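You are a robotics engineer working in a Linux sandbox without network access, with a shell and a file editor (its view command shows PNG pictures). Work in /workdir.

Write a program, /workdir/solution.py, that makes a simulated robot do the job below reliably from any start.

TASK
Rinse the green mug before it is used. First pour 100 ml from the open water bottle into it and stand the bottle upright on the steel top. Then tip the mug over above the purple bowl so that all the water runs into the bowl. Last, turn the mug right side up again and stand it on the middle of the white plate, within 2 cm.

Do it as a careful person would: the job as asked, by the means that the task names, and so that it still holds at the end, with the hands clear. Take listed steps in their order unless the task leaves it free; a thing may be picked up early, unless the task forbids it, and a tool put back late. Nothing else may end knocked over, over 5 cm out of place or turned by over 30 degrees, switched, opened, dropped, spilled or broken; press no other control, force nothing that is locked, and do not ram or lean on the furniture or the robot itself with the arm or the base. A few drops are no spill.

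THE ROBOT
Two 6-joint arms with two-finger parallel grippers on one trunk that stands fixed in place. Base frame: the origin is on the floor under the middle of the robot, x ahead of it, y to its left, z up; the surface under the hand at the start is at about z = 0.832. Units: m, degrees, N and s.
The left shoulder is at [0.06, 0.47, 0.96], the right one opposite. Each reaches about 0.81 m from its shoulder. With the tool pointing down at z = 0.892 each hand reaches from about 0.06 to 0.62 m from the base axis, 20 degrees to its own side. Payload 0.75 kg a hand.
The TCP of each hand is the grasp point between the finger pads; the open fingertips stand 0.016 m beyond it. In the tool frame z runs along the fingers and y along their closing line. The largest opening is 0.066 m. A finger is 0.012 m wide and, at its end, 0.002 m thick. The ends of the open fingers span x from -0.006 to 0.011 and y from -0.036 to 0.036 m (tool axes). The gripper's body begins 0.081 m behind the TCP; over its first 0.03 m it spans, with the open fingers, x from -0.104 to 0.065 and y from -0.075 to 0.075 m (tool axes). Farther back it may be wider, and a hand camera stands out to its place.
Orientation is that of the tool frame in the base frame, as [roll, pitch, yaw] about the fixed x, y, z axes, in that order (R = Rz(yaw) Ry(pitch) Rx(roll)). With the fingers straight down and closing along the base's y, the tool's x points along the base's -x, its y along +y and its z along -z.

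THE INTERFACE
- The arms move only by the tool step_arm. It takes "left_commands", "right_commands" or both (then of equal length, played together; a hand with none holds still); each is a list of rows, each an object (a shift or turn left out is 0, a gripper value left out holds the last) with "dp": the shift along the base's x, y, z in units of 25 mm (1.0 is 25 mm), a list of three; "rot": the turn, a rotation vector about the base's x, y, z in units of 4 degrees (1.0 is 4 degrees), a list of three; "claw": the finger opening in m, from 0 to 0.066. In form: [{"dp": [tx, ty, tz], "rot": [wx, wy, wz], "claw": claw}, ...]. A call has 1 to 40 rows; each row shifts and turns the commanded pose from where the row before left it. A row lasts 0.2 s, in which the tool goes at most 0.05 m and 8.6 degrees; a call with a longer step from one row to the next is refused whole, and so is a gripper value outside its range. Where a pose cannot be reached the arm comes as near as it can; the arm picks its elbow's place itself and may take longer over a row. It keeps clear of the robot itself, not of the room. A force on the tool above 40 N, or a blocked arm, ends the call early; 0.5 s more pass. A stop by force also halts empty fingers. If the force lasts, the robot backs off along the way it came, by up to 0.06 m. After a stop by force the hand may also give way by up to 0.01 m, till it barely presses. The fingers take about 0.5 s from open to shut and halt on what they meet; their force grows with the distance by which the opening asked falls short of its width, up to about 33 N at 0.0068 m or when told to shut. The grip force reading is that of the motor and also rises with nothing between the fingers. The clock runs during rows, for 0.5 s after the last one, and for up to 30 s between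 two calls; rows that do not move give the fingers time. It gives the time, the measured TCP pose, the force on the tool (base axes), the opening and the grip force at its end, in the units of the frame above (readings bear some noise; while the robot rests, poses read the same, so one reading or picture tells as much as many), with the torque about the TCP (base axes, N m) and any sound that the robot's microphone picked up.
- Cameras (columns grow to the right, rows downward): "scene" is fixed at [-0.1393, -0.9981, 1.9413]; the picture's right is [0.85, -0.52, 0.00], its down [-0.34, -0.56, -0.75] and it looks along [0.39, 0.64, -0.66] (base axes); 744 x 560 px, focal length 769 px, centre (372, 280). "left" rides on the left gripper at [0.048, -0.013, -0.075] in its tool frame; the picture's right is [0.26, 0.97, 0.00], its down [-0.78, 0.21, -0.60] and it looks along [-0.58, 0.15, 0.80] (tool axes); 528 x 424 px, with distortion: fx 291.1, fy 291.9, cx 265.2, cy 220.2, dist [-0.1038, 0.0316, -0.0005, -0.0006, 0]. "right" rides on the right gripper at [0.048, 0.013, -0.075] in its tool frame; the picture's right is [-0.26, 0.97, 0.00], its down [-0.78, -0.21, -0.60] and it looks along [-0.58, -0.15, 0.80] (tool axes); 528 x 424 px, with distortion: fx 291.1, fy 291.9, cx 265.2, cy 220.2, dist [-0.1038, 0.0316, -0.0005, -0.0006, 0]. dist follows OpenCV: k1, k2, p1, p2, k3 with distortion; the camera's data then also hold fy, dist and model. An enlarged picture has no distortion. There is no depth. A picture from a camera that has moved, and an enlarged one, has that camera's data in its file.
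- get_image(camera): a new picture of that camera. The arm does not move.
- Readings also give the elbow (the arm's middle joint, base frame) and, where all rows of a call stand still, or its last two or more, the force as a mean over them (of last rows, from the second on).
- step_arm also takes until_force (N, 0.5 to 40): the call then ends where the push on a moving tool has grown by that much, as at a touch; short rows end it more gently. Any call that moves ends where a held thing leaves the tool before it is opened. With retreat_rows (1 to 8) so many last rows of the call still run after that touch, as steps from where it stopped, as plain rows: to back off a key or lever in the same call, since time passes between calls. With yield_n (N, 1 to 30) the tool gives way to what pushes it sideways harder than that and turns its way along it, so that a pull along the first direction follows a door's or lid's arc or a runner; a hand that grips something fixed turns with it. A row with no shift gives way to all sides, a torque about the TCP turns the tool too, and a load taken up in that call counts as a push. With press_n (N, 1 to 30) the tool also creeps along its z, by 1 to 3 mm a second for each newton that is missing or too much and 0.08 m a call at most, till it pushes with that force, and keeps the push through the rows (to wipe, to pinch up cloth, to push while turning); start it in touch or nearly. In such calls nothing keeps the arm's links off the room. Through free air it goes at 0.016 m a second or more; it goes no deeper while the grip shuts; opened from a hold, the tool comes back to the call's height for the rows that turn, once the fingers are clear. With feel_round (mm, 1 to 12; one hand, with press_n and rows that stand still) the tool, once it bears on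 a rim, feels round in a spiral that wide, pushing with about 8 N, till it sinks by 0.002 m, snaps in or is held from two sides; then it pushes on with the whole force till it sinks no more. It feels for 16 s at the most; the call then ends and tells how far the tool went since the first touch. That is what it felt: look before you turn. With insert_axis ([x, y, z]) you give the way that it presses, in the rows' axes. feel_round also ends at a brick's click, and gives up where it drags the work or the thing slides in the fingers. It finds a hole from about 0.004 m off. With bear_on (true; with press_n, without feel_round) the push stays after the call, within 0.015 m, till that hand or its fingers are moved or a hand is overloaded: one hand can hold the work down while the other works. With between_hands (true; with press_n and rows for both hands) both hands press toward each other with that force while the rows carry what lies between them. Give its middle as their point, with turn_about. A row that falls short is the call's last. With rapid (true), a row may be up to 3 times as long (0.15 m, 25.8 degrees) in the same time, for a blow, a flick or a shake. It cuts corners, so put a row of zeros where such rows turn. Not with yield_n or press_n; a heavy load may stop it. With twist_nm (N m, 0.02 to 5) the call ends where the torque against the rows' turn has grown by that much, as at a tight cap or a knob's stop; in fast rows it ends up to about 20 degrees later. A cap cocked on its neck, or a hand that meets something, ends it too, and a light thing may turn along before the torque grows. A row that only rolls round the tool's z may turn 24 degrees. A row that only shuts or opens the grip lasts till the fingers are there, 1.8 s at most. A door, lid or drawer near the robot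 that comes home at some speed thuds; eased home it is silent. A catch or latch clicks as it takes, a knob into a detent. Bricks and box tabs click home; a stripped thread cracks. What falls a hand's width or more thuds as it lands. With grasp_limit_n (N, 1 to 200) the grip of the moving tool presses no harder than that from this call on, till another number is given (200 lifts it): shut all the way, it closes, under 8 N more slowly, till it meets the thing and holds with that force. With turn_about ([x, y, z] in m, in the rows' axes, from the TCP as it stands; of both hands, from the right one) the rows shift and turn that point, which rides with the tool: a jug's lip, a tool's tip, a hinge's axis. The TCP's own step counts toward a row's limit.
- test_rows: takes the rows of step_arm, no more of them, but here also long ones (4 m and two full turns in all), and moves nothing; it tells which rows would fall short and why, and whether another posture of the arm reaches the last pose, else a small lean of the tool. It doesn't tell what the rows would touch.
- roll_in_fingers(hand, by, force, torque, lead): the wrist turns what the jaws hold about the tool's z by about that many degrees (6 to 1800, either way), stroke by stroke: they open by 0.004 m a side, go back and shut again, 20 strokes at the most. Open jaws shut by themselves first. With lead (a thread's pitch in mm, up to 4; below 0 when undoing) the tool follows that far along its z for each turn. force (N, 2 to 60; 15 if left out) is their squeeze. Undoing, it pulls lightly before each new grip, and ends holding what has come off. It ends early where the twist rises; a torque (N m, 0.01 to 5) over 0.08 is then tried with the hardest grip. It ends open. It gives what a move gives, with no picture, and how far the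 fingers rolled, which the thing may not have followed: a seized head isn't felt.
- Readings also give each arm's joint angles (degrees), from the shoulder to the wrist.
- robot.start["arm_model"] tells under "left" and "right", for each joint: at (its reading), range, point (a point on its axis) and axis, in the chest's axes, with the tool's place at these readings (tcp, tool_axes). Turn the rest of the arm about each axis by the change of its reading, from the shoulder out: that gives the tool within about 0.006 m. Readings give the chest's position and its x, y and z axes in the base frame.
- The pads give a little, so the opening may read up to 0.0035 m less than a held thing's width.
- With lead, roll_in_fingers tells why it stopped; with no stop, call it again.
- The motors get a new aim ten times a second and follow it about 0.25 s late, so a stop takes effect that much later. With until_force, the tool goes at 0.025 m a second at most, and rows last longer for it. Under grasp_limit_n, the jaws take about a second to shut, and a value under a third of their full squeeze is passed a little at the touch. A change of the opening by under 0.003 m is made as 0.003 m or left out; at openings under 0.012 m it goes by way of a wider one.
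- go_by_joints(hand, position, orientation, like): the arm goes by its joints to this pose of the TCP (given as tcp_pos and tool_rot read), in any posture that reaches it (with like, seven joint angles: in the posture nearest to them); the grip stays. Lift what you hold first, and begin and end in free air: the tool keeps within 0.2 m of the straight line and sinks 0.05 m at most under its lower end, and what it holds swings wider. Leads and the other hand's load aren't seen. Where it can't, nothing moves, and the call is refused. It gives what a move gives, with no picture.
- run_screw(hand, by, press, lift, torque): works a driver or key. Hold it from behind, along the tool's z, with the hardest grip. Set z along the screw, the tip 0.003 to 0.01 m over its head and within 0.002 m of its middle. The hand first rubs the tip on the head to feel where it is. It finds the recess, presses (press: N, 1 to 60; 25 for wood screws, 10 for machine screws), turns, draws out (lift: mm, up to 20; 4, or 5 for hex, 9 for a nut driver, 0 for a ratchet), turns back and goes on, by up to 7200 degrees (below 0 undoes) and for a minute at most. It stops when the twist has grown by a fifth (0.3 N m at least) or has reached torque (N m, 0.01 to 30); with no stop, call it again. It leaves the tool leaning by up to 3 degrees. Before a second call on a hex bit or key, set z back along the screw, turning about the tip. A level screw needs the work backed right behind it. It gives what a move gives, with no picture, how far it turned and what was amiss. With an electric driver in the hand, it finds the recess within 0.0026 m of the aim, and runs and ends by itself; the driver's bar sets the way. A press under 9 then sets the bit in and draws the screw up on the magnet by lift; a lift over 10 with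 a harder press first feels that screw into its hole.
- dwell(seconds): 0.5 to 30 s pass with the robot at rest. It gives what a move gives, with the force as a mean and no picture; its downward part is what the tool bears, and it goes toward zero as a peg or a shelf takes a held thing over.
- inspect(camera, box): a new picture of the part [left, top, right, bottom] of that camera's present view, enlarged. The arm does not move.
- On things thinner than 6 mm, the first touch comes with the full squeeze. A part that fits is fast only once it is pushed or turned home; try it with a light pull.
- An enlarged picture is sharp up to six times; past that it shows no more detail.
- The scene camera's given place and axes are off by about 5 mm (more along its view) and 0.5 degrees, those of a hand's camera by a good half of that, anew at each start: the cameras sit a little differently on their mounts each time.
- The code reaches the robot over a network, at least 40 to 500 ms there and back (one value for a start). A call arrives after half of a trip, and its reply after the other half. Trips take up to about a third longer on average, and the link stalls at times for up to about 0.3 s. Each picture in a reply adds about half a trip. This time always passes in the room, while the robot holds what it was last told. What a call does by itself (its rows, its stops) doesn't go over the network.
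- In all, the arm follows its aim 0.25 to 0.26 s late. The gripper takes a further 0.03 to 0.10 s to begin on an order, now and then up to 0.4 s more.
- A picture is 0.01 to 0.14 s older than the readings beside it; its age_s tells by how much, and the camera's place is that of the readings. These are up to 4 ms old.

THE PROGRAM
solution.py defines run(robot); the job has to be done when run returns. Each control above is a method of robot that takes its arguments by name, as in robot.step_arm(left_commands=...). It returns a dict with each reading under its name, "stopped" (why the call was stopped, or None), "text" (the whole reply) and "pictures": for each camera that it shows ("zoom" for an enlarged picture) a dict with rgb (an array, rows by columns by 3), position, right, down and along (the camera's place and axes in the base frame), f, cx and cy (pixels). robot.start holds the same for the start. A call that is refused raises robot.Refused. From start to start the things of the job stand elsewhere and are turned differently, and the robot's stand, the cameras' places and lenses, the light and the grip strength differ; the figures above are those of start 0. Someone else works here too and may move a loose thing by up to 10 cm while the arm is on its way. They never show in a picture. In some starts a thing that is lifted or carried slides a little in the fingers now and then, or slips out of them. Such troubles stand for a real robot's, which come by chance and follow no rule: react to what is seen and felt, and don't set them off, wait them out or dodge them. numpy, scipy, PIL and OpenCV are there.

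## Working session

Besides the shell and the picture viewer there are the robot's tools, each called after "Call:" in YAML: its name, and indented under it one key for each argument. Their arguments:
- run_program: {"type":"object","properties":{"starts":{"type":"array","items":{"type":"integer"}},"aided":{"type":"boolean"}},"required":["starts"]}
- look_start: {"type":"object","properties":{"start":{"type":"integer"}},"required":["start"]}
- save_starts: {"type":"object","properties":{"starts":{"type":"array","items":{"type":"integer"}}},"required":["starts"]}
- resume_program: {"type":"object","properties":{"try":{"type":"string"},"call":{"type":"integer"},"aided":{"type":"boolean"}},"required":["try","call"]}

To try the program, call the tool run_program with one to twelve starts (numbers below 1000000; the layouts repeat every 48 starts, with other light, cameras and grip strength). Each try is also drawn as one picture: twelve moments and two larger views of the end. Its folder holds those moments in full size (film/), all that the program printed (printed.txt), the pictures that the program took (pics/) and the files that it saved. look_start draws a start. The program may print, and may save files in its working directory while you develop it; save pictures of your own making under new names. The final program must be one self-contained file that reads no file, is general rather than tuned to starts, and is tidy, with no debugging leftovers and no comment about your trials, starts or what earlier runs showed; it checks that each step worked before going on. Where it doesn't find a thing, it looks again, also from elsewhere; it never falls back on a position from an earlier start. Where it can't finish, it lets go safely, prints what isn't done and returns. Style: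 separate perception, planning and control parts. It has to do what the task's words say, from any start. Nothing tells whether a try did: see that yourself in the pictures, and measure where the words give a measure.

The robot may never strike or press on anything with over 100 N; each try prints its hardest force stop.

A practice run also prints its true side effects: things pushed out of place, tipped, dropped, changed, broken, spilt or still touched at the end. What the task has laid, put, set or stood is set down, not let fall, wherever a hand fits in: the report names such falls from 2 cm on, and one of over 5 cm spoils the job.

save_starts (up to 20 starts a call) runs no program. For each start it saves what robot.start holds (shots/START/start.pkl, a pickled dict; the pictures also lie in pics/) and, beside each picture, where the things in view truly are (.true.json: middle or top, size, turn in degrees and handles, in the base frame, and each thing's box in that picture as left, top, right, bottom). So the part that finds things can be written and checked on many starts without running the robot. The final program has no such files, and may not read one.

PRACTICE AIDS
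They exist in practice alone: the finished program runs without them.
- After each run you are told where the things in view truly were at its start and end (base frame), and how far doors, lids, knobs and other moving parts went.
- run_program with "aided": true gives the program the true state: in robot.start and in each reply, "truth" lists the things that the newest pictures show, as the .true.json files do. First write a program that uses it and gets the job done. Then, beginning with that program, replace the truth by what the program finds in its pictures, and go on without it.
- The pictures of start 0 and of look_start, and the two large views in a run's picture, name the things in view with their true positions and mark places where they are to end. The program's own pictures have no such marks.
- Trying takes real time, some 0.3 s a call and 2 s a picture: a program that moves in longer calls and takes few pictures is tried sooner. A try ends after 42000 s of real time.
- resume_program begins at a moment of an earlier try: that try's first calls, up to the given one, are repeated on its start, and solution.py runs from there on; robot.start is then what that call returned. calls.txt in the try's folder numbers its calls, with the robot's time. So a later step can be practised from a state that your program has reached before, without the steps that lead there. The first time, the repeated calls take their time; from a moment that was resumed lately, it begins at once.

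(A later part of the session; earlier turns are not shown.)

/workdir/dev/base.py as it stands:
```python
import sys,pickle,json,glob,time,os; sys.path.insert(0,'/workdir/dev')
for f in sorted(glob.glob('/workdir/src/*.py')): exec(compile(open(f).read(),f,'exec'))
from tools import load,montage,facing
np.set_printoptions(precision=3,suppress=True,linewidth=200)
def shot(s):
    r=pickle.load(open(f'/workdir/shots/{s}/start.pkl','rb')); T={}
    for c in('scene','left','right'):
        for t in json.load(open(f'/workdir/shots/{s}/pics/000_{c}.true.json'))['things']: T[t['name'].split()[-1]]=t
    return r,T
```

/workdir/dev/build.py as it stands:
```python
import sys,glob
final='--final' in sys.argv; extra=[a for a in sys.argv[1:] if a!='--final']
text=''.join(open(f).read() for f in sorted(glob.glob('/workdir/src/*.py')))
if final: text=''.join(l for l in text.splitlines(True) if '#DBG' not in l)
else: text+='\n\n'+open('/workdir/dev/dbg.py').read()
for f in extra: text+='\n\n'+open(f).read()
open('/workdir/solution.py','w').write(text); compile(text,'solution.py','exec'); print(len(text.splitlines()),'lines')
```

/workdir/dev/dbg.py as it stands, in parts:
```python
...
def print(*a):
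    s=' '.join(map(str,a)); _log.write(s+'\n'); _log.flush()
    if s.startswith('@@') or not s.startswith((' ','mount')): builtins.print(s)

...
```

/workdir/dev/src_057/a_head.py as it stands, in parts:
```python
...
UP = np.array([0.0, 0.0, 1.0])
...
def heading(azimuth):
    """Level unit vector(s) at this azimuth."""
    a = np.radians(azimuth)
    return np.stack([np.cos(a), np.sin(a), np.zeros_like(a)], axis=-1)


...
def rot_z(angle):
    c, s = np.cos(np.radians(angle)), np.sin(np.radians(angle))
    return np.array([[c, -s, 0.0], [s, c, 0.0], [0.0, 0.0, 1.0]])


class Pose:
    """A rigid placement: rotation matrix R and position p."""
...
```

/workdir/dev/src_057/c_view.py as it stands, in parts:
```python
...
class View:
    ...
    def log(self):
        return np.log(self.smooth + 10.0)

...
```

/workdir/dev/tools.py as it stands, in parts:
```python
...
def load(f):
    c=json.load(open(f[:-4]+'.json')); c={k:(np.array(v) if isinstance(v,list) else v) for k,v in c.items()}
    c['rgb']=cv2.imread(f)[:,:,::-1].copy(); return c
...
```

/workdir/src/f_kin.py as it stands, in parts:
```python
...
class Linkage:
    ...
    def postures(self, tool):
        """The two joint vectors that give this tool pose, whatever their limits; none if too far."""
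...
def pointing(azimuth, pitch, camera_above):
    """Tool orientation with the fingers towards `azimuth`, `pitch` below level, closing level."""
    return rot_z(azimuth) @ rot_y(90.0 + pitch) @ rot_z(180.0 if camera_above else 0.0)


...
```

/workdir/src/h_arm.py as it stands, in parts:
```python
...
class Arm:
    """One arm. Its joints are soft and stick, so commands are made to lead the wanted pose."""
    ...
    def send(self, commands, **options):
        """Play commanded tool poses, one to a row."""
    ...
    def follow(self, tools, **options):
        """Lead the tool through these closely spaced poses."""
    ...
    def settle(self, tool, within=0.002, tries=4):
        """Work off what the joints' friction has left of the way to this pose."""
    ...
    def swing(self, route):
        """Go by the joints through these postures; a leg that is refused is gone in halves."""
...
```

View /tmp/m116.png

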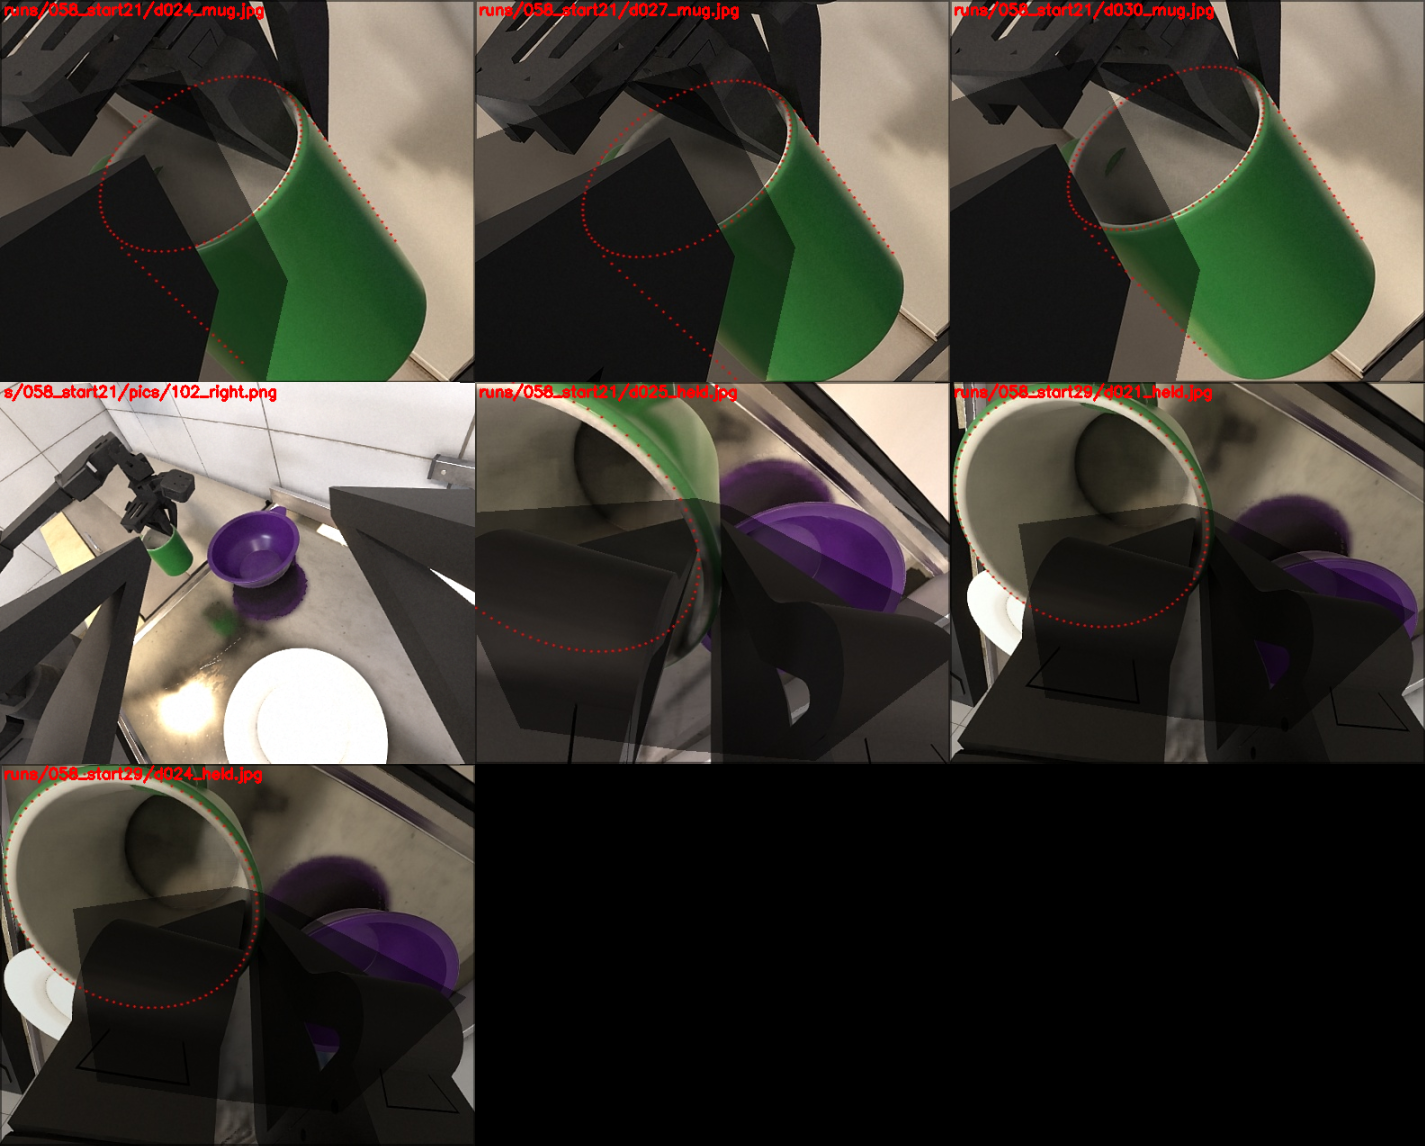

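```bash
cd /workdir; cat > dev/p15.py <<'EOF'
import pickle
def run(robot):
    arm=Arm(robot,'left'); L=arm.linkage; D=[]
    raw=arm.read
    def read(reply):
        raw(reply); arm.torque=np.array(reply['left_ft_torque']); arm.rawq=np.delete(reply['left_joint angles'],2)
    arm.read=read
    def rec(tag):
        D.append((tag,arm.rawq,arm.joints,arm.lead,arm.force,arm.torque,arm.stopped,arm.time))
        print('  ',tag,arm.rawq.round(1),'span',round(L.span(arm.pose),3),'F',arm.force,round(np.linalg.norm(arm.force)),'T',arm.torque,(arm.stopped or '')[:60],arm.time)
    def wrist(span,h=0.24): return L.shoulder+np.sqrt(span**2-h*h)*heading(-20.)+h*UP
    def tool(w,tilt,turn):
        R=pointing(-20.+turn,90.-tilt,True)@rot_z(90.); return Pose(R,w+L.HAND*R[:,2])
    def goto(t): arm.swing([L.postures(t)[0]]); arm.settle(t)
    def play(tag,tools,n=3,plane=False):
        worst=0
        for i in range(0,len(tools),n):
            try:
                if plane: arm.send([Pose(t.R,t.p+off) for t in tools[i:i+n]])
                else: arm.follow(tools[i:i+n])
            except Trouble as e:
                rec(tag); print('@@',tag,'stop at',i,str(e)[:70]); return
            rec(tag); worst=max(worst,np.linalg.norm(arm.force))
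            if arm.stopped: print('@@',tag,'stop at',i); return
        print('@@',tag,'worst',round(worst))
    T=np.arange(40.,131.,2.)
    for span in (0.55,0.585):
        for turn in (0.,20.,35.):
            w=wrist(span); goto(tool(w,40.,turn)); off=np.zeros(3)
            play(f'tip{span}/{turn}',[tool(w,t,turn) for t in T],plane=turn==0)
            if not arm.stopped: play(f'back{span}/{turn}',[tool(w,t,turn) for t in T[::-2]],plane=turn==0)
    w=wrist(0.585); goto(tool(w,40.,0.))
    q=L.postures(tool(w,40.,0.))[0]
    for t in np.arange(50.,131.,10.):
        try: arm.swing([q-(t-40)*np.eye(6)[4]])
        except Trouble as e: print('@@ joints',t,e); break
        rec('joints')
    goto(tool(wrist(0.5),30.,0.))
    S=np.arange(0.5,0.6,0.003)
    play('out',[tool(wrist(s),30.,0.) for s in S],n=2)
    play('in',[tool(wrist(s),30.,0.) for s in S[S<L.span(arm.pose)][::-1]],n=2)
    H=np.arange(0.24,0.32,0.005); goto(tool(wrist(0.59),30.,0.))
    play('up',[tool(wrist(.59,h),30.,0.) for h in H]); play('down',[tool(wrist(.59,h),30.,0.) for h in H[::-1]])
    pickle.dump(D,open('force.pkl','wb'))
    raise SystemError('probe')
EOF
python3 dev/build.py dev/p15.py
```

```text
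2091 lines
```

Call:
run_program:
  starts: [21,29,15]

```text
start 21: the program crashed; ended at 161 s after 142 calls; force stops 2, the hardest at 40 N; side effects: none; picture: runs/060_start21/film.png
truly, at the start (base frame, m): sparkling water bottle middle [0.258, -0.261, 0.938], turned -75.0 degrees; mug middle [0.282, 0.256, 0.879], turned -90.0 degrees; steel draining top top [0.54, -0.01, 0.832], turned -90.0 degrees; purple mixing bowl middle [0.689, 0.278, 0.879], turned 7.0 degrees; dinner plate middle [0.462, -0.029, 0.844], turned -88.0 degrees; lid middle [0.48, -0.25, 0.838], turned -90.0 degrees
truly, at the end (base frame, m): sparkling water bottle middle [0.258, -0.261, 0.938], turned -75.0 degrees; mug middle [0.282, 0.256, 0.879], turned -90.0 degrees; steel draining top top [0.54, -0.01, 0.832], turned -90.0 degrees; purple mixing bowl middle [0.689, 0.278, 0.879], turned 7.0 degrees; dinner plate middle [0.462, -0.029, 0.844], turned -88.0 degrees; lid middle [0.48, -0.25, 0.838], turned -90.0 degrees
@@ tip0.55/0.0 worst 24
@@ back0.55/0.0 worst 20
@@ tip0.55/20.0 stop at 24 the left arm cannot follow its path
@@ back0.55/20.0 stop at 0 the left arm cannot follow its path
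@@ tip0.55/35.0 stop at 24 the left arm cannot follow its path
@@ back0.55/35.0 stop at 0 the left arm cannot follow its path
@@ tip0.585/0.0 worst 33
@@ back0.585/0.0 worst 36
@@ tip0.585/20.0 stop at 27 the left arm cannot follow its path
@@ back0.585/20.0 stop at 0 the left arm cannot follow its path
@@ tip0.585/35.0 stop at 27 the left arm cannot follow its path
@@ back0.585/35.0 stop at 0 the left arm cannot follow its path
@@ out worst 37
@@ in stop at 0 the left arm was stopped: stopped in row 2 (left hand): the force on t
Traceback (most recent call last):
  File "solution.py", line 2088, in run
    H=np.arange(0.24,0.32,0.005); goto(tool(wrist(0.59),30.,0.))
                                  ~~~~^^^^^^^^^^^^^^^^^^^^^^^^^^
  File "solution.py", line 2060, in goto
    def goto(t): arm.swing([L.postures(t)[0]]); arm.settle(t)
                 ~~~~~~~~~^^^^^^^^^^^^^^^^^^^^
  File "solution.py", line 1292, in swing
    raise Blocked(f"the {self.side} arm was stopped: {self.stopped}")
<run_path>.Blocked: the left arm was stopped: stopped (left hand): the force on the tool passed its limit at 40 N (the readings are from after the stop); the commanded pose is now the measured one

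start 29: the program crashed; ended at 210 s after 169 calls; force stops 0; side effects: none; picture: runs/060_start29/film.png
truly, at the start (base frame, m): sparkling water bottle middle [0.444, -0.314, 0.938], turned 10.0 degrees; mug middle [0.33, 0.266, 0.879], turned -90.0 degrees; steel draining top top [0.59, -0.01, 0.832], turned -90.0 degrees; purple mixing bowl middle [0.711, 0.212, 0.879], turned -13.0 degrees; dinner plate middle [0.372, -0.049, 0.844], turned 104.0 degrees; lid middle [0.53, -0.25, 0.838], turned -90.0 degrees
truly, at the end (base frame, m): sparkling water bottle middle [0.444, -0.314, 0.938], turned 10.0 degrees; mug middle [0.33, 0.266, 0.879], turned -90.0 degrees; steel draining top top [0.59, -0.01, 0.832], turned -90.0 degrees; purple mixing bowl middle [0.711, 0.212, 0.879], turned -13.0 degrees; dinner plate middle [0.372, -0.049, 0.844], turned 104.0 degrees; lid middle [0.53, -0.25, 0.838], turned -90.0 degrees
@@ tip0.55/0.0 worst 24
@@ back0.55/0.0 worst 22
@@ tip0.55/20.0 stop at 24 the left arm cannot follow its path
@@ back0.55/20.0 stop at 0 the left arm cannot follow its path
@@ tip0.55/35.0 stop at 24 the left arm cannot follow its path
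@@ back0.55/35.0 stop at 0 the left arm cannot follow its path
@@ tip0.585/0.0 worst 33
@@ back0.585/0.0 worst 35
@@ tip0.585/20.0 stop at 27 the left arm cannot follow its path
@@ back0.585/20.0 stop at 0 the left arm cannot follow its path
@@ tip0.585/35.0 stop at 27 the left arm cannot follow its path
@@ back0.585/35.0 stop at 0 the left arm cannot follow its path
@@ out worst 36
@@ in worst 39
@@ up worst 29
@@ down worst 33
Traceback (most recent call last):
  File "solution.py", line 2091, in run
    raise SystemError('probe')
SystemError: probe

start 15: the program crashed; ended at 217 s after 172 calls; force stops 0; side effects: none; picture: runs/060_start15/film.png
truly, at the start (base frame, m): sparkling water bottle middle [0.3, -0.323, 0.938], turned 135.0 degrees; mug middle [0.298, 0.231, 0.879], turned -90.0 degrees; steel draining top top [0.54, -0.01, 0.832], turned -90.0 degrees; purple mixing bowl middle [0.692, 0.181, 0.879], turned 26.0 degrees; dinner plate middle [0.37, 0.004, 0.844], turned -90.0 degrees; lid middle [0.48, -0.25, 0.838], turned -90.0 degrees
truly, at the end (base frame, m): sparkling water bottle middle [0.3, -0.323, 0.938], turned 135.0 degrees; mug middle [0.298, 0.231, 0.879], turned -90.0 degrees; steel draining top top [0.54, -0.01, 0.832], turned -90.0 degrees; purple mixing bowl middle [0.692, 0.181, 0.879], turned 26.0 degrees; dinner plate middle [0.37, 0.004, 0.844], turned -90.0 degrees; lid middle [0.48, -0.25, 0.838], turned -90.0 degrees
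@@ tip0.55/0.0 worst 18
@@ back0.55/0.0 worst 13
@@ tip0.55/20.0 stop at 24 the left arm cannot follow its path
@@ back0.55/20.0 stop at 0 the left arm cannot follow its path
@@ tip0.55/35.0 stop at 24 the left arm cannot follow its path
@@ back0.55/35.0 stop at 0 the left arm cannot follow its path
@@ tip0.585/0.0 worst 27
@@ back0.585/0.0 worst 30
@@ tip0.585/20.0 stop at 27 the left arm cannot follow its path
@@ back0.585/20.0 stop at 0 the left arm cannot follow its path
@@ tip0.585/35.0 stop at 27 the left arm cannot follow its path
@@ back0.585/35.0 stop at 0 the left arm cannot follow its path
@@ out worst 31
@@ in worst 38
@@ up worst 31
@@ down worst 27
Traceback (most recent call last):
  File "solution.py", line 2091, in run
    raise SystemError('probe')
SystemError: probe
```

```bash
cd /workdir; grep -E "tip0.55/0|tip0.55/20|tip0.585/0|joints| out | in " runs/060_start29/log.txt | sed 's/  */ /g' | cut -c1-150 | awk 'NR<=24 || (NR>24 && NR%2==0)'
```

```text
 tip0.55/0.0 [20. 28.4 61.8 -0.2 47.7 90.2] span 0.548 F [-19.3 7.8 -5. ] 21 T [ 0.1 0.44 -0.03] 4.5
 tip0.55/0.0 [20. 28.4 61.9 0.4 41.2 89.7] span 0.548 F [-11.8 4.5 -0.7] 13 T [0.23 0.4 0.02] 5.8
 tip0.55/0.0 [20. 28.6 61.8 0.2 35.5 89.9] span 0.548 F [-21.9 8.1 -5.1] 24 T [ 0.08 0.46 -0.01] 7.1
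 tip0.55/0.0 [20. 28.8 61.6 -0.2 29.1 90.2] span 0.548 F [-12.8 4.7 -1.4] 14 T [ 0.11 0.38 -0.01] 8.5
 tip0.55/0.0 [20. 28.9 61.3 -0.5 23.8 90.6] span 0.549 F [-21.5 9.2 -6.4] 24 T [0.26 0.36 0.05] 9.8
 tip0.55/0.0 [20. 28.9 61.3 -0.7 17.3 90.5] span 0.549 F [1.4 0.4 3.9] 4 T [0.06 0.41 0.02] 11.1
 tip0.55/0.0 [20. 28.9 61.4 1.2 11.7 88.7] span 0.549 F [-11.3 3.4 -1.4] 12 T [ 0.25 0.41 -0.01] 12.4
 tip0.55/0.0 [19.8 28.9 61.4 1.5 5.5 88.4] span 0.549 F [-10.9 2.5 -1.4] 11 T [ 0.2 0.35 -0.01] 13.7
 tip0.55/0.0 [19.8 28.9 61.4 2.6 -0.5 87.4] span 0.549 F [-20.7 7.4 -5. ] 23 T [0.11 0.43 0. ] 15.0
 tip0.55/0.0 [20. 29. 61.1 0.5 -7.1 89.5] span 0.549 F [ 0.6 -0.3 3.7] 4 T [ 0.05 0.34 -0.01] 16.3
 tip0.55/0.0 [ 20. 29. 61.1 0. -12.2 90.2] span 0.549 F [-12.8 4.2 -1.5] 14 T [0.13 0.45 0. ] 17.6
 tip0.55/0.0 [ 20. 29. 61.1 0.8 -18.5 89.1] span 0.549 F [-0.8 1.4 3. ] 3 T [ 0.2 0.38 -0.06] 18.9
 tip0.55/0.0 [ 20. 29. 61.1 -0.5 -24.3 90.5] span 0.549 F [-13.2 5.3 -1.7] 14 T [0.19 0.41 0. ] 20.2
 tip0.55/0.0 [ 20. 29. 61.1 -0.1 -30.4 90. ] span 0.549 F [ 2.2 -1.5 4.2] 5 T [ 0.13 0.41 -0.05] 21.5
 tip0.55/0.0 [ 20. 29. 61.1 -0.4 -36.6 90.3] span 0.549 F [ 8.3 -1.6 6.4] 11 T [ 0.2 0.35 -0.04] 22.8
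 tip0.55/0.0 [ 20. 29. 61.1 0.1 -38.9 89.8] span 0.549 F [ 0.8 -0.4 4.5] 5 T [0.19 0.39 0. ] 23.6
@@ tip0.55/0.0 worst 24
 tip0.55/20.0 [ 20. 28. 61.2 -17.5 50.2 116. ] span 0.549 F [16.8 -6.7 1.5] 18 T [0.07 0.38 0.12] 40.2
 tip0.55/20.0 [ 19.9 28.9 60.5 -22. 44.6 119.2] span 0.551 F [-21.8 8.5 -6. ] 24 T [0.03 0.33 0.11] 41.5
 tip0.55/20.0 [ 20. 27.7 61.2 -26.5 39.5 122.5] span 0.549 F [ 9.4 -2.5 -0.3] 10 T [0.05 0.18 0.07] 43.0
 tip0.55/20.0 [ 20. 29.1 60.2 -31.1 34.7 125.8] span 0.552 F [-22.4 9.7 -6. ] 25 T [0.06 0.4 0.22] 44.2
 tip0.55/20.0 [ 20.1 28.2 60.5 -39.2 30. 133. ] span 0.551 F [ 24.2 -10.6 4.2] 27 T [0.05 0.38 0.29] 45.5
 tip0.55/20.0 [ 19.7 28.7 61.2 -48.1 25.3 140.8] span 0.549 F [-2.5 1.5 4.3] 5 T [-0.04 0.06 0.05] 47.0
 tip0.55/20.0 [ 20.4 27.4 61.1 -61.9 22.9 153.6] span 0.549 F [15.9 -7.2 0.3] 17 T [0.02 0.21 0.38] 48.6
 tip0.55/20.0 [ 19.7 29. 61.2 -76.9 19.9 167.5] span 0.549 F [-12.6 3.4 0.6] 13 T [-0.03 0.1 0.4 ] 49.9
 tip0.585/0.0 [19.9 40.4 41.1 0. 56.3 89.9] span 0.585 F [-17.2 5.9 -2.7] 18 T [0.17 0.43 0. ] 71.4
 tip0.585/0.0 [20.1 40.5 41.6 0. 43.9 90. ] span 0.585 F [-24.9 8.9 -6.8] 27 T [0.1 0.41 0.04] 74.0
 tip0.585/0.0 [20. 40.5 41.4 -0.3 31.7 90.3] span 0.585 F [-7.9 4.2 0.6] 9 T [0.08 0.45 0. ] 76.5
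 tip0.585/0.0 [20. 40.5 41.3 0.7 20.2 89.5] span 0.585 F [-30. 9.6 -8.2] 33 T [0.2 0.37 0.03] 79.1
 tip0.585/0.0 [19.9 40.6 41.7 -0.7 7.8 90.7] span 0.585 F [-19.3 8.5 -6.4] 22 T [0.1 0.41 0. ] 81.7
 tip0.585/0.0 [20.2 40.6 41.7 1. -4.5 89.2] span 0.585 F [16.8 -6.4 7.6] 20 T [0.11 0.43 0. ] 84.5
 tip0.585/0.0 [ 20. 40.6 41.8 -0.5 -16.3 90.7] span 0.584 F [-17. 6.8 -4. ] 19 T [0.21 0.4 0.04] 87.0
 tip0.585/0.0 [ 20. 40.6 41.8 0.2 -28.4 89.8] span 0.585 F [12. -4.1 6.3] 14 T [ 0.17 0.41 -0.02] 89.6
@@ tip0.585/0.0 worst 33
 joints [20. 40.3 41.7 0.4 39.5 89.7] span 0.585 F [-3.3 1. 2.5] 4 T [0.17 0.34 0.05] 142.5
 joints [20. 40.3 41.7 0.6 20. 89.4] span 0.584 F [-17.4 5.4 -2.9] 18 T [0.23 0.4 0.06] 144.6
 joints [19.7 40.4 41.6 -1.5 -0.5 91.4] span 0.585 F [-5.8 2.2 1.9] 6 T [0.08 0.41 0.02] 146.8
 joints [ 20. 40.3 41.7 -0.4 -20.3 90.5] span 0.585 F [-7.5 4. 0.2] 9 T [0.16 0.39 0.01] 148.9
 out [19.8 16.8 79.2 0.2 54.2 89.8] span 0.503 F [-17.5 6.9 -5.9] 20 T [-0.06 -0.09 0. ] 154.8
 out [19.9 19.8 74.5 0.3 56. 90. ] span 0.516 F [-20.1 7. -7.5] 23 T [-0.05 -0.37 -0.05] 157.1
 out [20.1 22.4 70.3 -0.2 57.6 89.9] span 0.527 F [-20.8 7.9 -6.8] 23 T [-0.16 -0.34 -0.05] 159.3
 out [19.9 25.5 65.4 0.2 59. 89.5] span 0.539 F [-23.2 7.3 -8.5] 26 T [-0.17 -0.35 0.05] 161.5
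 out [19.9 28.9 59.9 0.6 61.3 89.7] span 0.552 F [-24.5 8.4 -8.8] 27 T [-0.08 -0.4 0.06] 163.8
 out [20.1 31.7 55.2 0.4 62.9 89.9] span 0.562 F [-25.7 9.7 -9. ] 29 T [-0.04 -0.35 -0.01] 166.0
 out [20.1 35.7 48.2 0.2 66.1 90.2] span 0.575 F [-27.7 10.6 -11. ] 32 T [-0.05 -0.32 0.01] 168.2
 out [20. 40.1 40.5 -0.1 69.2 90.3] span 0.586 F [-31.5 12. -10.8] 35 T [-0.15 -0.32 -0.04] 170.4
 out [20. 46.9 28.1 0. 75.1 90. ] span 0.599 F [-32.3 11.8 -11.1] 36 T [-0.2 -0.33 -0.06] 172.5
 in [20. 45.9 29.2 0.3 74.6 89.7] span 0.598 F [ 35.5 -13.5 9.6] 39 T [0.18 0.39 0.03] 173.6
 in [20. 40.3 43.6 -0.1 67.7 90.1] span 0.582 F [ 34. -12.3 7.5] 37 T [0.22 0.35 0.02] 176.3
 in [20. 36.1 49.7 -0.4 65.3 89.9] span 0.572 F [ 31.2 -12.1 8.3] 34 T [ 0.1 0.4 -0.03] 178.4
 in [20. 32. 56.5 0. 62.6 89.9] span 0.559 F [ 27.5 -11.4 6.6] 30 T [0.08 0.47 0.06] 180.7
 in [19.9 28.5 62.3 -0.3 60.1 90.2] span 0.547 F [25.7 -9.4 6.1] 28 T [ 0.1 0.41 -0.04] 182.8
 in [20.1 25.4 67. -0.2 58.5 89.8] span 0.536 F [25.3 -8.8 5.5] 27 T [0.03 0.4 0.07] 185.0
 in [20. 22.4 71.4 -0.1 56.6 89.9] span 0.524 F [23. -7.5 4. ] 25 T [-0.06 0.13 0.06] 187.1
 in [19.9 19.3 75.3 0.2 56. 89.8] span 0.514 F [21. -9.2 5.6] 24 T [0.13 0.25 0.05] 189.3
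 in [19.9 16.8 79.7 0. 54. 89.9] span 0.501 F [20. -7. 4.8] 22 T [0.09 0.4 0. ] 191.4
```

```bash
cd /workdir; cat > /tmp/mv.py <<'EOF'
import glob,re,numpy as np
for f in sorted(glob.glob('runs/0[3-5]*/log.txt')):
    t=open(f).read(); out=[]
    for n in('plate','bowl'):
        P=[np.array(m.group(1).split(),float)[:2] for m in re.finditer(r'sight scene %s .*?fit \[(.*?)\] \S+ (0\.[5-9]\d*|1\.0)'%n,t)]
        for a,b in zip(P,P[1:]):
            if np.linalg.norm(a-b)>.025: out.append((n,a.round(2).tolist(),(b-a).round(2).tolist()))
    k=len(re.findall('not where it was|was moved',t))
    if out or k: print(f.split('/')[1],k,out)
EOF
python3 /tmp/mv.py; cat > /tmp/ds.py <<'EOF'
import json,glob,numpy as np
R=[]
for s in range(48):
    f=glob.glob(f'shots/{s}/**/*scene*.true.json',recursive=True)[0]
    T=json.load(open(f)); T=T if isinstance(T,list) else T.get('things',T)
    T={t['name'].split()[-1]:t for t in T}
    d=lambda n,y=.47:np.hypot(T[n]['centre'][0]-.06,T[n]['centre'][1]-y)
    R.append((s,d('bowl'),d('plate'),d('plate',-.47)))
R=np.array(R)
for k in(1,2,3): print(' '.join('%d:%.0f'%(r[0],r[k]*100) for r in R[np.argsort(R[:,k])]))
EOF
python3 /tmp/ds.py
```

```text
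036_start15 1 []
044_start3 1 []
057_start27 1 []
058_start19 1 []
058_start23 1 []
058_start28 1 []
059_start19 1 []
059_start20 1 []
059_start23 1 []
059_start28 1 []
059_start29 2 []
42:51 40:52 31:52 9:57 6:60 28:63 34:66 21:66 17:67 39:67 0:68 12:69 36:69 3:69 8:69 15:69 7:70 2:70 29:70 18:70 19:70 20:71 11:71 5:71 16:71 47:71 22:72 30:72 37:72 13:72 10:72 4:72 43:73 45:73 46:73 44:73 27:73 32:73 25:73 38:73 33:73 23:73 35:73 26:73 41:74 1:74 14:75 24:75
12:46 28:47 11:51 22:51 3:51 38:52 2:52 18:52 30:53 31:53 20:54 46:54 41:55 13:55 44:55 32:56 23:56 15:56 5:56 34:56 25:56 26:57 16:57 42:57 4:58 45:58 40:58 27:58 1:60 8:60 10:60 19:60 36:60 29:61 17:61 43:61 39:61 14:62 24:63 37:63 33:63 35:64 21:64 7:65 9:66 47:66 6:67 0:68
0:45 36:47 9:47 17:48 1:48 34:51 16:52 8:52 42:52 19:52 29:52 47:53 37:53 6:53 24:53 40:54 45:54 18:55 14:56 15:57 23:57 39:57 3:58 5:58 25:58 27:58 33:59 35:59 10:59 21:60 7:60 13:60 11:61 28:61 4:61 43:61 31:62 41:62 26:63 44:63 38:64 46:65 32:66 2:67 20:67 22:68 12:68 30:68
```

```bash
cd /workdir; cat dev/p14.py; grep -E "@@" runs/059_start15/log.txt | cut -c1-160 | head -20; ls runs/059_start15/*held* | wc -l; cat runs/059_start15/pics/024_left.json | tr -d ' \n' | cut -c1-700; echo; cat dev/lib0.py | head -30
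```

```text
CASES=[(.044,200.),(.044,13.),(.056,200.),(.056,13.)]*2
def run(robot):
    global PINCH_DEPTH
    job=Job(robot); w=job.work; h=job.mug; arm=h.arm
    T={t['name'].split()[-1]:t for t in robot.start['truth']}
    w.things.update({S:standing(T[S.name]['centre']) for S in(Bowl,Plate,Bottle) if S.name in T})
    del robot.start['truth']
    def tr():
        for c in('scene','left'):
            t=truth_of(robot,camera=c).get('mug')
            if t: return t
    def note(tag):
        t=tr(); d=(arm.pose.p[2]-t['centre'][2])*1e3
        if not o: d0[:]=[d]
        o.append('%s%.0f:%.0f/%d'%(tag,arm.time,d-d0[0],t.get('tilt') or 0)+('' if o and w0[0]==arm.width else '(w%.1f)'%(arm.width*1e3))); w0[:]=[arm.width]
        if d-d0[0]>28: raise Trouble('far')
    h.measure_hold=lambda:0; d0=[]; w0=[]
    for PINCH_DEPTH,h.SQUEEZE in CASES:
        t=tr(); o=[]
        if t.get('tilt',0)>15: break
        w.things[Mug]=standing(np.array(t['centre'])-.019*heading(t['yaw']),t['yaw'])
        try:
            h.take(*first_good(mug_take_options(h.linkage,h.room(),w.things[Mug]),'take'))
        except Trouble as e:
            print('@@',e); h.let_go(); continue
        p0=arm.pose; up=p0.shifted(.055*UP)
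        try:
            note('g'); arm.move(up,step=.008); note('L')
            for k in range(2): arm.rest(2.); note('r')
            for k in range(3):
                arm.move(up.shifted([.08,0,0.02]),up,step=.015); note('m')
            arm.move(up.shifted([0,0,0.1]),up,step=.015); note('u')
        except Trouble as e: o.append(str(e)[-95:-45] or 'far')
        print('@@',PINCH_DEPTH,h.SQUEEZE,*o)
        try:
            t=tr()
            if t['centre'][2]>.884: arm.move(arm.pose.shifted((.879-t['centre'][2])*UP),step=.006)
        except Trouble as e: print('@@',e)
        h.let_go()
@@ took -139 96 0.0051 [-14.  -1.   7.]
@@ 0.044 200.0 g14:0/0(w5.1) L17:1/2 r20:2/2(w4.8) r23:2/2 m26:2/1 m30:2/2 m33:1/1 u37:4/2
@@ took -125 96 0.0044 [-13.   0.   6.]
@@ 0.044 13.0 g60:0/0(w4.4) L63:41/12(w4.8) far
@@ took -119 96 0.0051 [-14.   0.   6.]
@@ 0.056 200.0 g85:0/0(w5.1) L88:1/1 r90:2/1 r94:2/1 m97:1/1 m100:3/3(w4.8) m104:2/3 u108:3/3
@@ took -114 96 0.0054 [-13.   0.   6.]
@@ 0.056 13.0 g131:0/2(w5.4) L134:2/3(w5.1) r137:2/3 r140:2/3 m143:1/2 m147:2/2 m150:1/2 u154:2/2
@@ took -100 96 0.0037 [-13.   2.   6.]
@@ 0.044 200.0 g177:0/0(w3.7) L179:1/1(w3.4) r182:1/1 r185:1/1 m189:24/5(w3.7) m192:24/6 m196:24/6 u200:24/5
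@@ took -90 96 0.0054 [-13.   1.   5.]
@@ 0.044 13.0 g223:0/0(w5.4) L226:1/1 r229:1/1 r232:1/1 m235:1/1 m239:1/1 m242:1/1 u246:1/1
@@ took -81 96 0.0044 [-12.   1.   5.]
@@ 0.056 200.0 g270:0/6(w4.4) L272:1/4(w4.1) r275:1/4 r278:1/4 m282:1/5 m285:1/5 m289:1/5 u293:1/5
@@ took -72 96 0.0054 [-12.   2.   5.]
@@ 0.056 13.0 g316:0/3(w5.4) L319:2/3(w5.1) r322:2/3 r325:2/3 m328:1/2 m331:2/2 m335:2/0(w4.1) u339:9/2(w3.7)
0

import numpy as np, cv2, pickle
from scipy.spatial.transform import Rotation as Rot
np.set_printoptions(precision=4,suppress=True,linewidth=200)
SIGN={'left':-1.0,'right':1.0}
SHOULDER={'left':np.array([0.06,0.47,0.96]),'right':np.array([0.06,-0.47,0.96])}
L1,L2,L3,OFF=0.3059,0.300,0.1997,11.31
LO=np.array([-175,-104,2,-175,-105,-175.]);HI=np.array([175,70,178,175,126,175.])
def rot(axis,deg): 
    a=np.array(axis,float); return Rot.from_rotvec(a/np.linalg.norm(a)*np.radians(deg)).as_matrix()
def rz(d): return rot([0,0,1],d)
def ry(d): return rot([0,1,0],d)
def fk(side,q):
    s=SIGN[side]; B=rz(s*q[0]); F=B@ry(q[1]+q[2])
    W=SHOULDER[side]+B@ry(q[1]+OFF)@[0,0,L1]+F@[0,0,L2]
    R=F@rz(s*q[3])@ry(q[4])@rz(s*q[5])
    return R,W+L3*R[:,2]
def ik(side,R,p):
    s=SIGN[side]; w=p-L3*R[:,2]-SHOULDER[side]; d=np.linalg.norm(w)
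    if d>L1+L2-1e-4 or d<0.05: return []
    az=np.degrees(np.arctan2(w[1],w[0])); el=np.degrees(np.arctan2(np.hypot(w[0],w[1]),w[2]))
    a=np.degrees(np.arccos((L1**2+d*d-L2**2)/(2*L1*d))); b=180-np.degrees(np.arccos((L1**2+L2**2-d*d)/(2*L1*L2)))
    q2=el-a-OFF; q3=b+OFF
    M=(rz(az)@ry(q2+q3)).T@R; out=[]
    for sg in(1,-1):
        q5=sg*np.degrees(np.arccos(np.clip(M[2,2],-1,1)))
        q4=np.degrees(np.arctan2(sg*M[1,2],sg*M[0,2])); q6=np.degrees(np.arctan2(sg*M[2,1],-sg*M[2,0]))
        out.append(np.array([s*az,q2,q3,s*q4,q5,s*q6]))
    return out
def aim(az,pitch,cam_up=False):
    R=rz(az)@ry(90+pitch)ls: cannot access 'runs/059_start15/*held*': No such file or directory
cat: runs/059_start15/pics/024_left.json: No such file or directory
```

```bash
cd /workdir; cat dev/ed.py; cat dev/t3.py; grep -l "was stopped" runs/0[3-5]*/log.txt | tr '\n' ' '; grep -h "right arm was stopped" runs/0[3-5]*/log.txt | cut -c1-170 | sort | uniq -c
```

```text
def sub(p,old,new):
    p='/workdir/src/'+p+'.py'; s=open(p).read(); assert s.count(old)==1,(p,s.count(old),old[:60]); open(p,'w').write(s.replace(old,new))
def between(p,a,b,new):
    p='/workdir/src/'+p+'.py'; s=open(p).read(); i=s.index(a); j=s.index(b,i) if b else len(s); open(p,'w').write(s[:i]+new+s[j:])
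exec(open('/workdir/dev/base.py').read())
import builtins
L=Linkage('left');R=Linkage('right'); log=[]
def fg(o,w,ample=.95):
    n=0; best=(-1,None); t=time.time()
    for x in o:
        n+=1; best=max(best,x,key=lambda p:p[0])
        if best[0]>=ample: break
    log.append('%s %.2f/%d'%(w,best[0],n)); return best[1]
def things_of(s):
    r,T=shot(s); th={Mug:standing(np.array(T['mug']['centre'])+[0,.019,0],-90),Bowl:standing(T['bowl']['centre']),Plate:standing(T['plate']['centre']),Bottle:standing(T['bottle']['centre'])}
    if 'lid' in T: th[Lid]=standing(T['lid']['centre'])
    return th
def gs(g): return '%d/%d'%(azimuth_of(g.p),wrap(g.yaw-azimuth_of(g.p)))
if __name__=='__main__':
  for s in eval(sys.argv[1]):
    t=time.time(); th=things_of(s); HOME=np.array([60.1,24.5,33,0,123,60.1]); room=Room(th,R.balls(HOME)); log.clear()
    g=fg(filling_options(L,R,room),'place')
    if g is None: print(s,log); continue
    mv=fg(mug_move_options(L,room,th[Mug],g),'move'); th[Mug]=g; room=Room(th,R.balls(HOME))
    w=fg(watch_options(L,room),'watch'); b=fg(bottle_options(R,Room(th,L.balls(w))),'bot'); p=fg(pour_options(R,Room(th,L.balls(w))),'pour'); ri=fg(rinse_options(L,room,g),'rinse',.55); x=''
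    if ri:
        ap=mug_approach(L,g,ri[1]); _,way,tp=fg(tip_options(L,room,ap,ri[1],ri[0]),'tip',.6); q=try_path(L,room.without(Mug),ap+way,ri[0]).postures[-1]
        sd=fg(set_down_options(L,room,q,ri[1],th[Plate](.009*UP),.06),'set'); x=sd and 'lean %d'%(180-sd[0][-1].tilt)
    print(s,g.p,round(level_distance(g.p,L.shoulder),2),mv and (gs(mv[1]),mv[2]),ri and gs(ri[1]),x,*[l for l in log if float(l.split()[1].split('/')[0])<.95],'%.0fs'%(time.time()-t))
runs/033_start11/log.txt runs/045_start15/log.txt runs/057_start19/log.txt runs/057_start29/log.txt runs/058_start15/log.txt runs/058_start21/log.txt runs/058_start29/log.txt       3 Trouble while trying to pour 100 ml into the mug: the right arm was stopped: stopped in row 3 (right hand): the force on the tool passed its limit at 40 N (the readings a
      1 Trouble while trying to pour 100 ml into the mug: the right arm was stopped: stopped in row 9 (right hand): the held thing left the tool; the commanded pose is now the me
      1 Trouble while trying to put the bottle down: the right arm was stopped: stopped in row 2 (right hand): the force on the tool passed its limit at 41 N (the readings are fr
      1 Trouble while trying to put the bottle down: the right arm was stopped: stopped in row 5 (right hand): the force on the tool passed its limit at 40 N (the readings are fr
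      2 Trouble while trying to put the bottle down: the right arm was stopped: stopped in row 7 (right hand): the force on the tool passed its limit at 40 N (the readings are fr
      1 Trouble while trying to put the bottle down: the right arm was stopped: stopped in row 8 (right hand): the force on the tool passed its limit at 40 N (the readings are fr
      1 Trouble while trying to put the bottle down: the right arm was stopped: stopped in row 9 (right hand): the force on the tool passed its limit at 40 N (the readings are fr
```

```bash
cd /workdir; grep -c "right arm was stopped" runs/0[3-5]*/log.txt | grep -v ":0"; grep -E "Trouble|@@" runs/058_start15/log.txt | cut -c1-170 | head -20;  grep -E -B6 -m1 "was stopped" runs/033_start11/log.txt | cut -c1-170; grep -h "  bowl \[" runs/04*/log.txt runs/05[0-7]*/log.txt | python3 -c "
import sys,re,numpy as np
for l in sys.stdin:
    a,b=[np.array(x.split(),float) for x in re.findall(r'\[(.*?)\]',l)[:2]]
    print(((b-a)*1e3).round().astype(int),end=' ')"
```

```text
runs/033_start11/log.txt:9
runs/057_start29/log.txt:1
@@ relocate [ 0.3586 -0.0285  0.841 ] 0.065
@@ took -81 96 0.0051 [-19.   9.   4.]
@@ stood ([0.335, -0.025, 0.886], 0) -164
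@@ took -81 96 0.0037 [-16.  10.   3.]
Trouble while trying to empty the mug into the bowl: the mug has slid too far in the fingers
@@ took -72 96 0.0044 [-14.  16.  13.]
Trouble while trying to empty the mug into the bowl: the left arm was stopped: stopped in row 7 (left hand): the held thing left the tool; the commanded pose is now the m
    settled right [ 1.8 -0.4  0.3] 0.9 0 lead [ 0.2 -1.1 -1.1 -0.4  0.7 -0.9]
  sight left bottle 0 0.61 1.0 fit [0.4031 0.1797 0.9344] 46.0 0.78 2.7
  aim 45.0 [-29.148   15.9997  -0.2693]
    settled right [  0.7   1.2 -20.6] 1.8 3 lead [-0.3 -4.9 -0.7 -1.2  0.4  0.5]
  sight left bottle 0 0.66 1.0 fit [0.4345 0.159  0.9082] 46.5 0.95 2.1
  aim 45.0 [ 7.6741 -0.3368 -6.1089]
Trouble while trying to pour 100 ml into the mug: the right arm was stopped: stopped in row 3 (right hand): the force on the tool passed its limit at 40 N (the readings aTraceback (most recent call last):
  File "<string>", line 4, in <module>
    a,b=[np.array(x.split(),float) for x in re.findall(r'\[(.*?)\]',l)[:2]]
    ^^^
ValueError: not enough values to unpack (expected 2, got 1)
```

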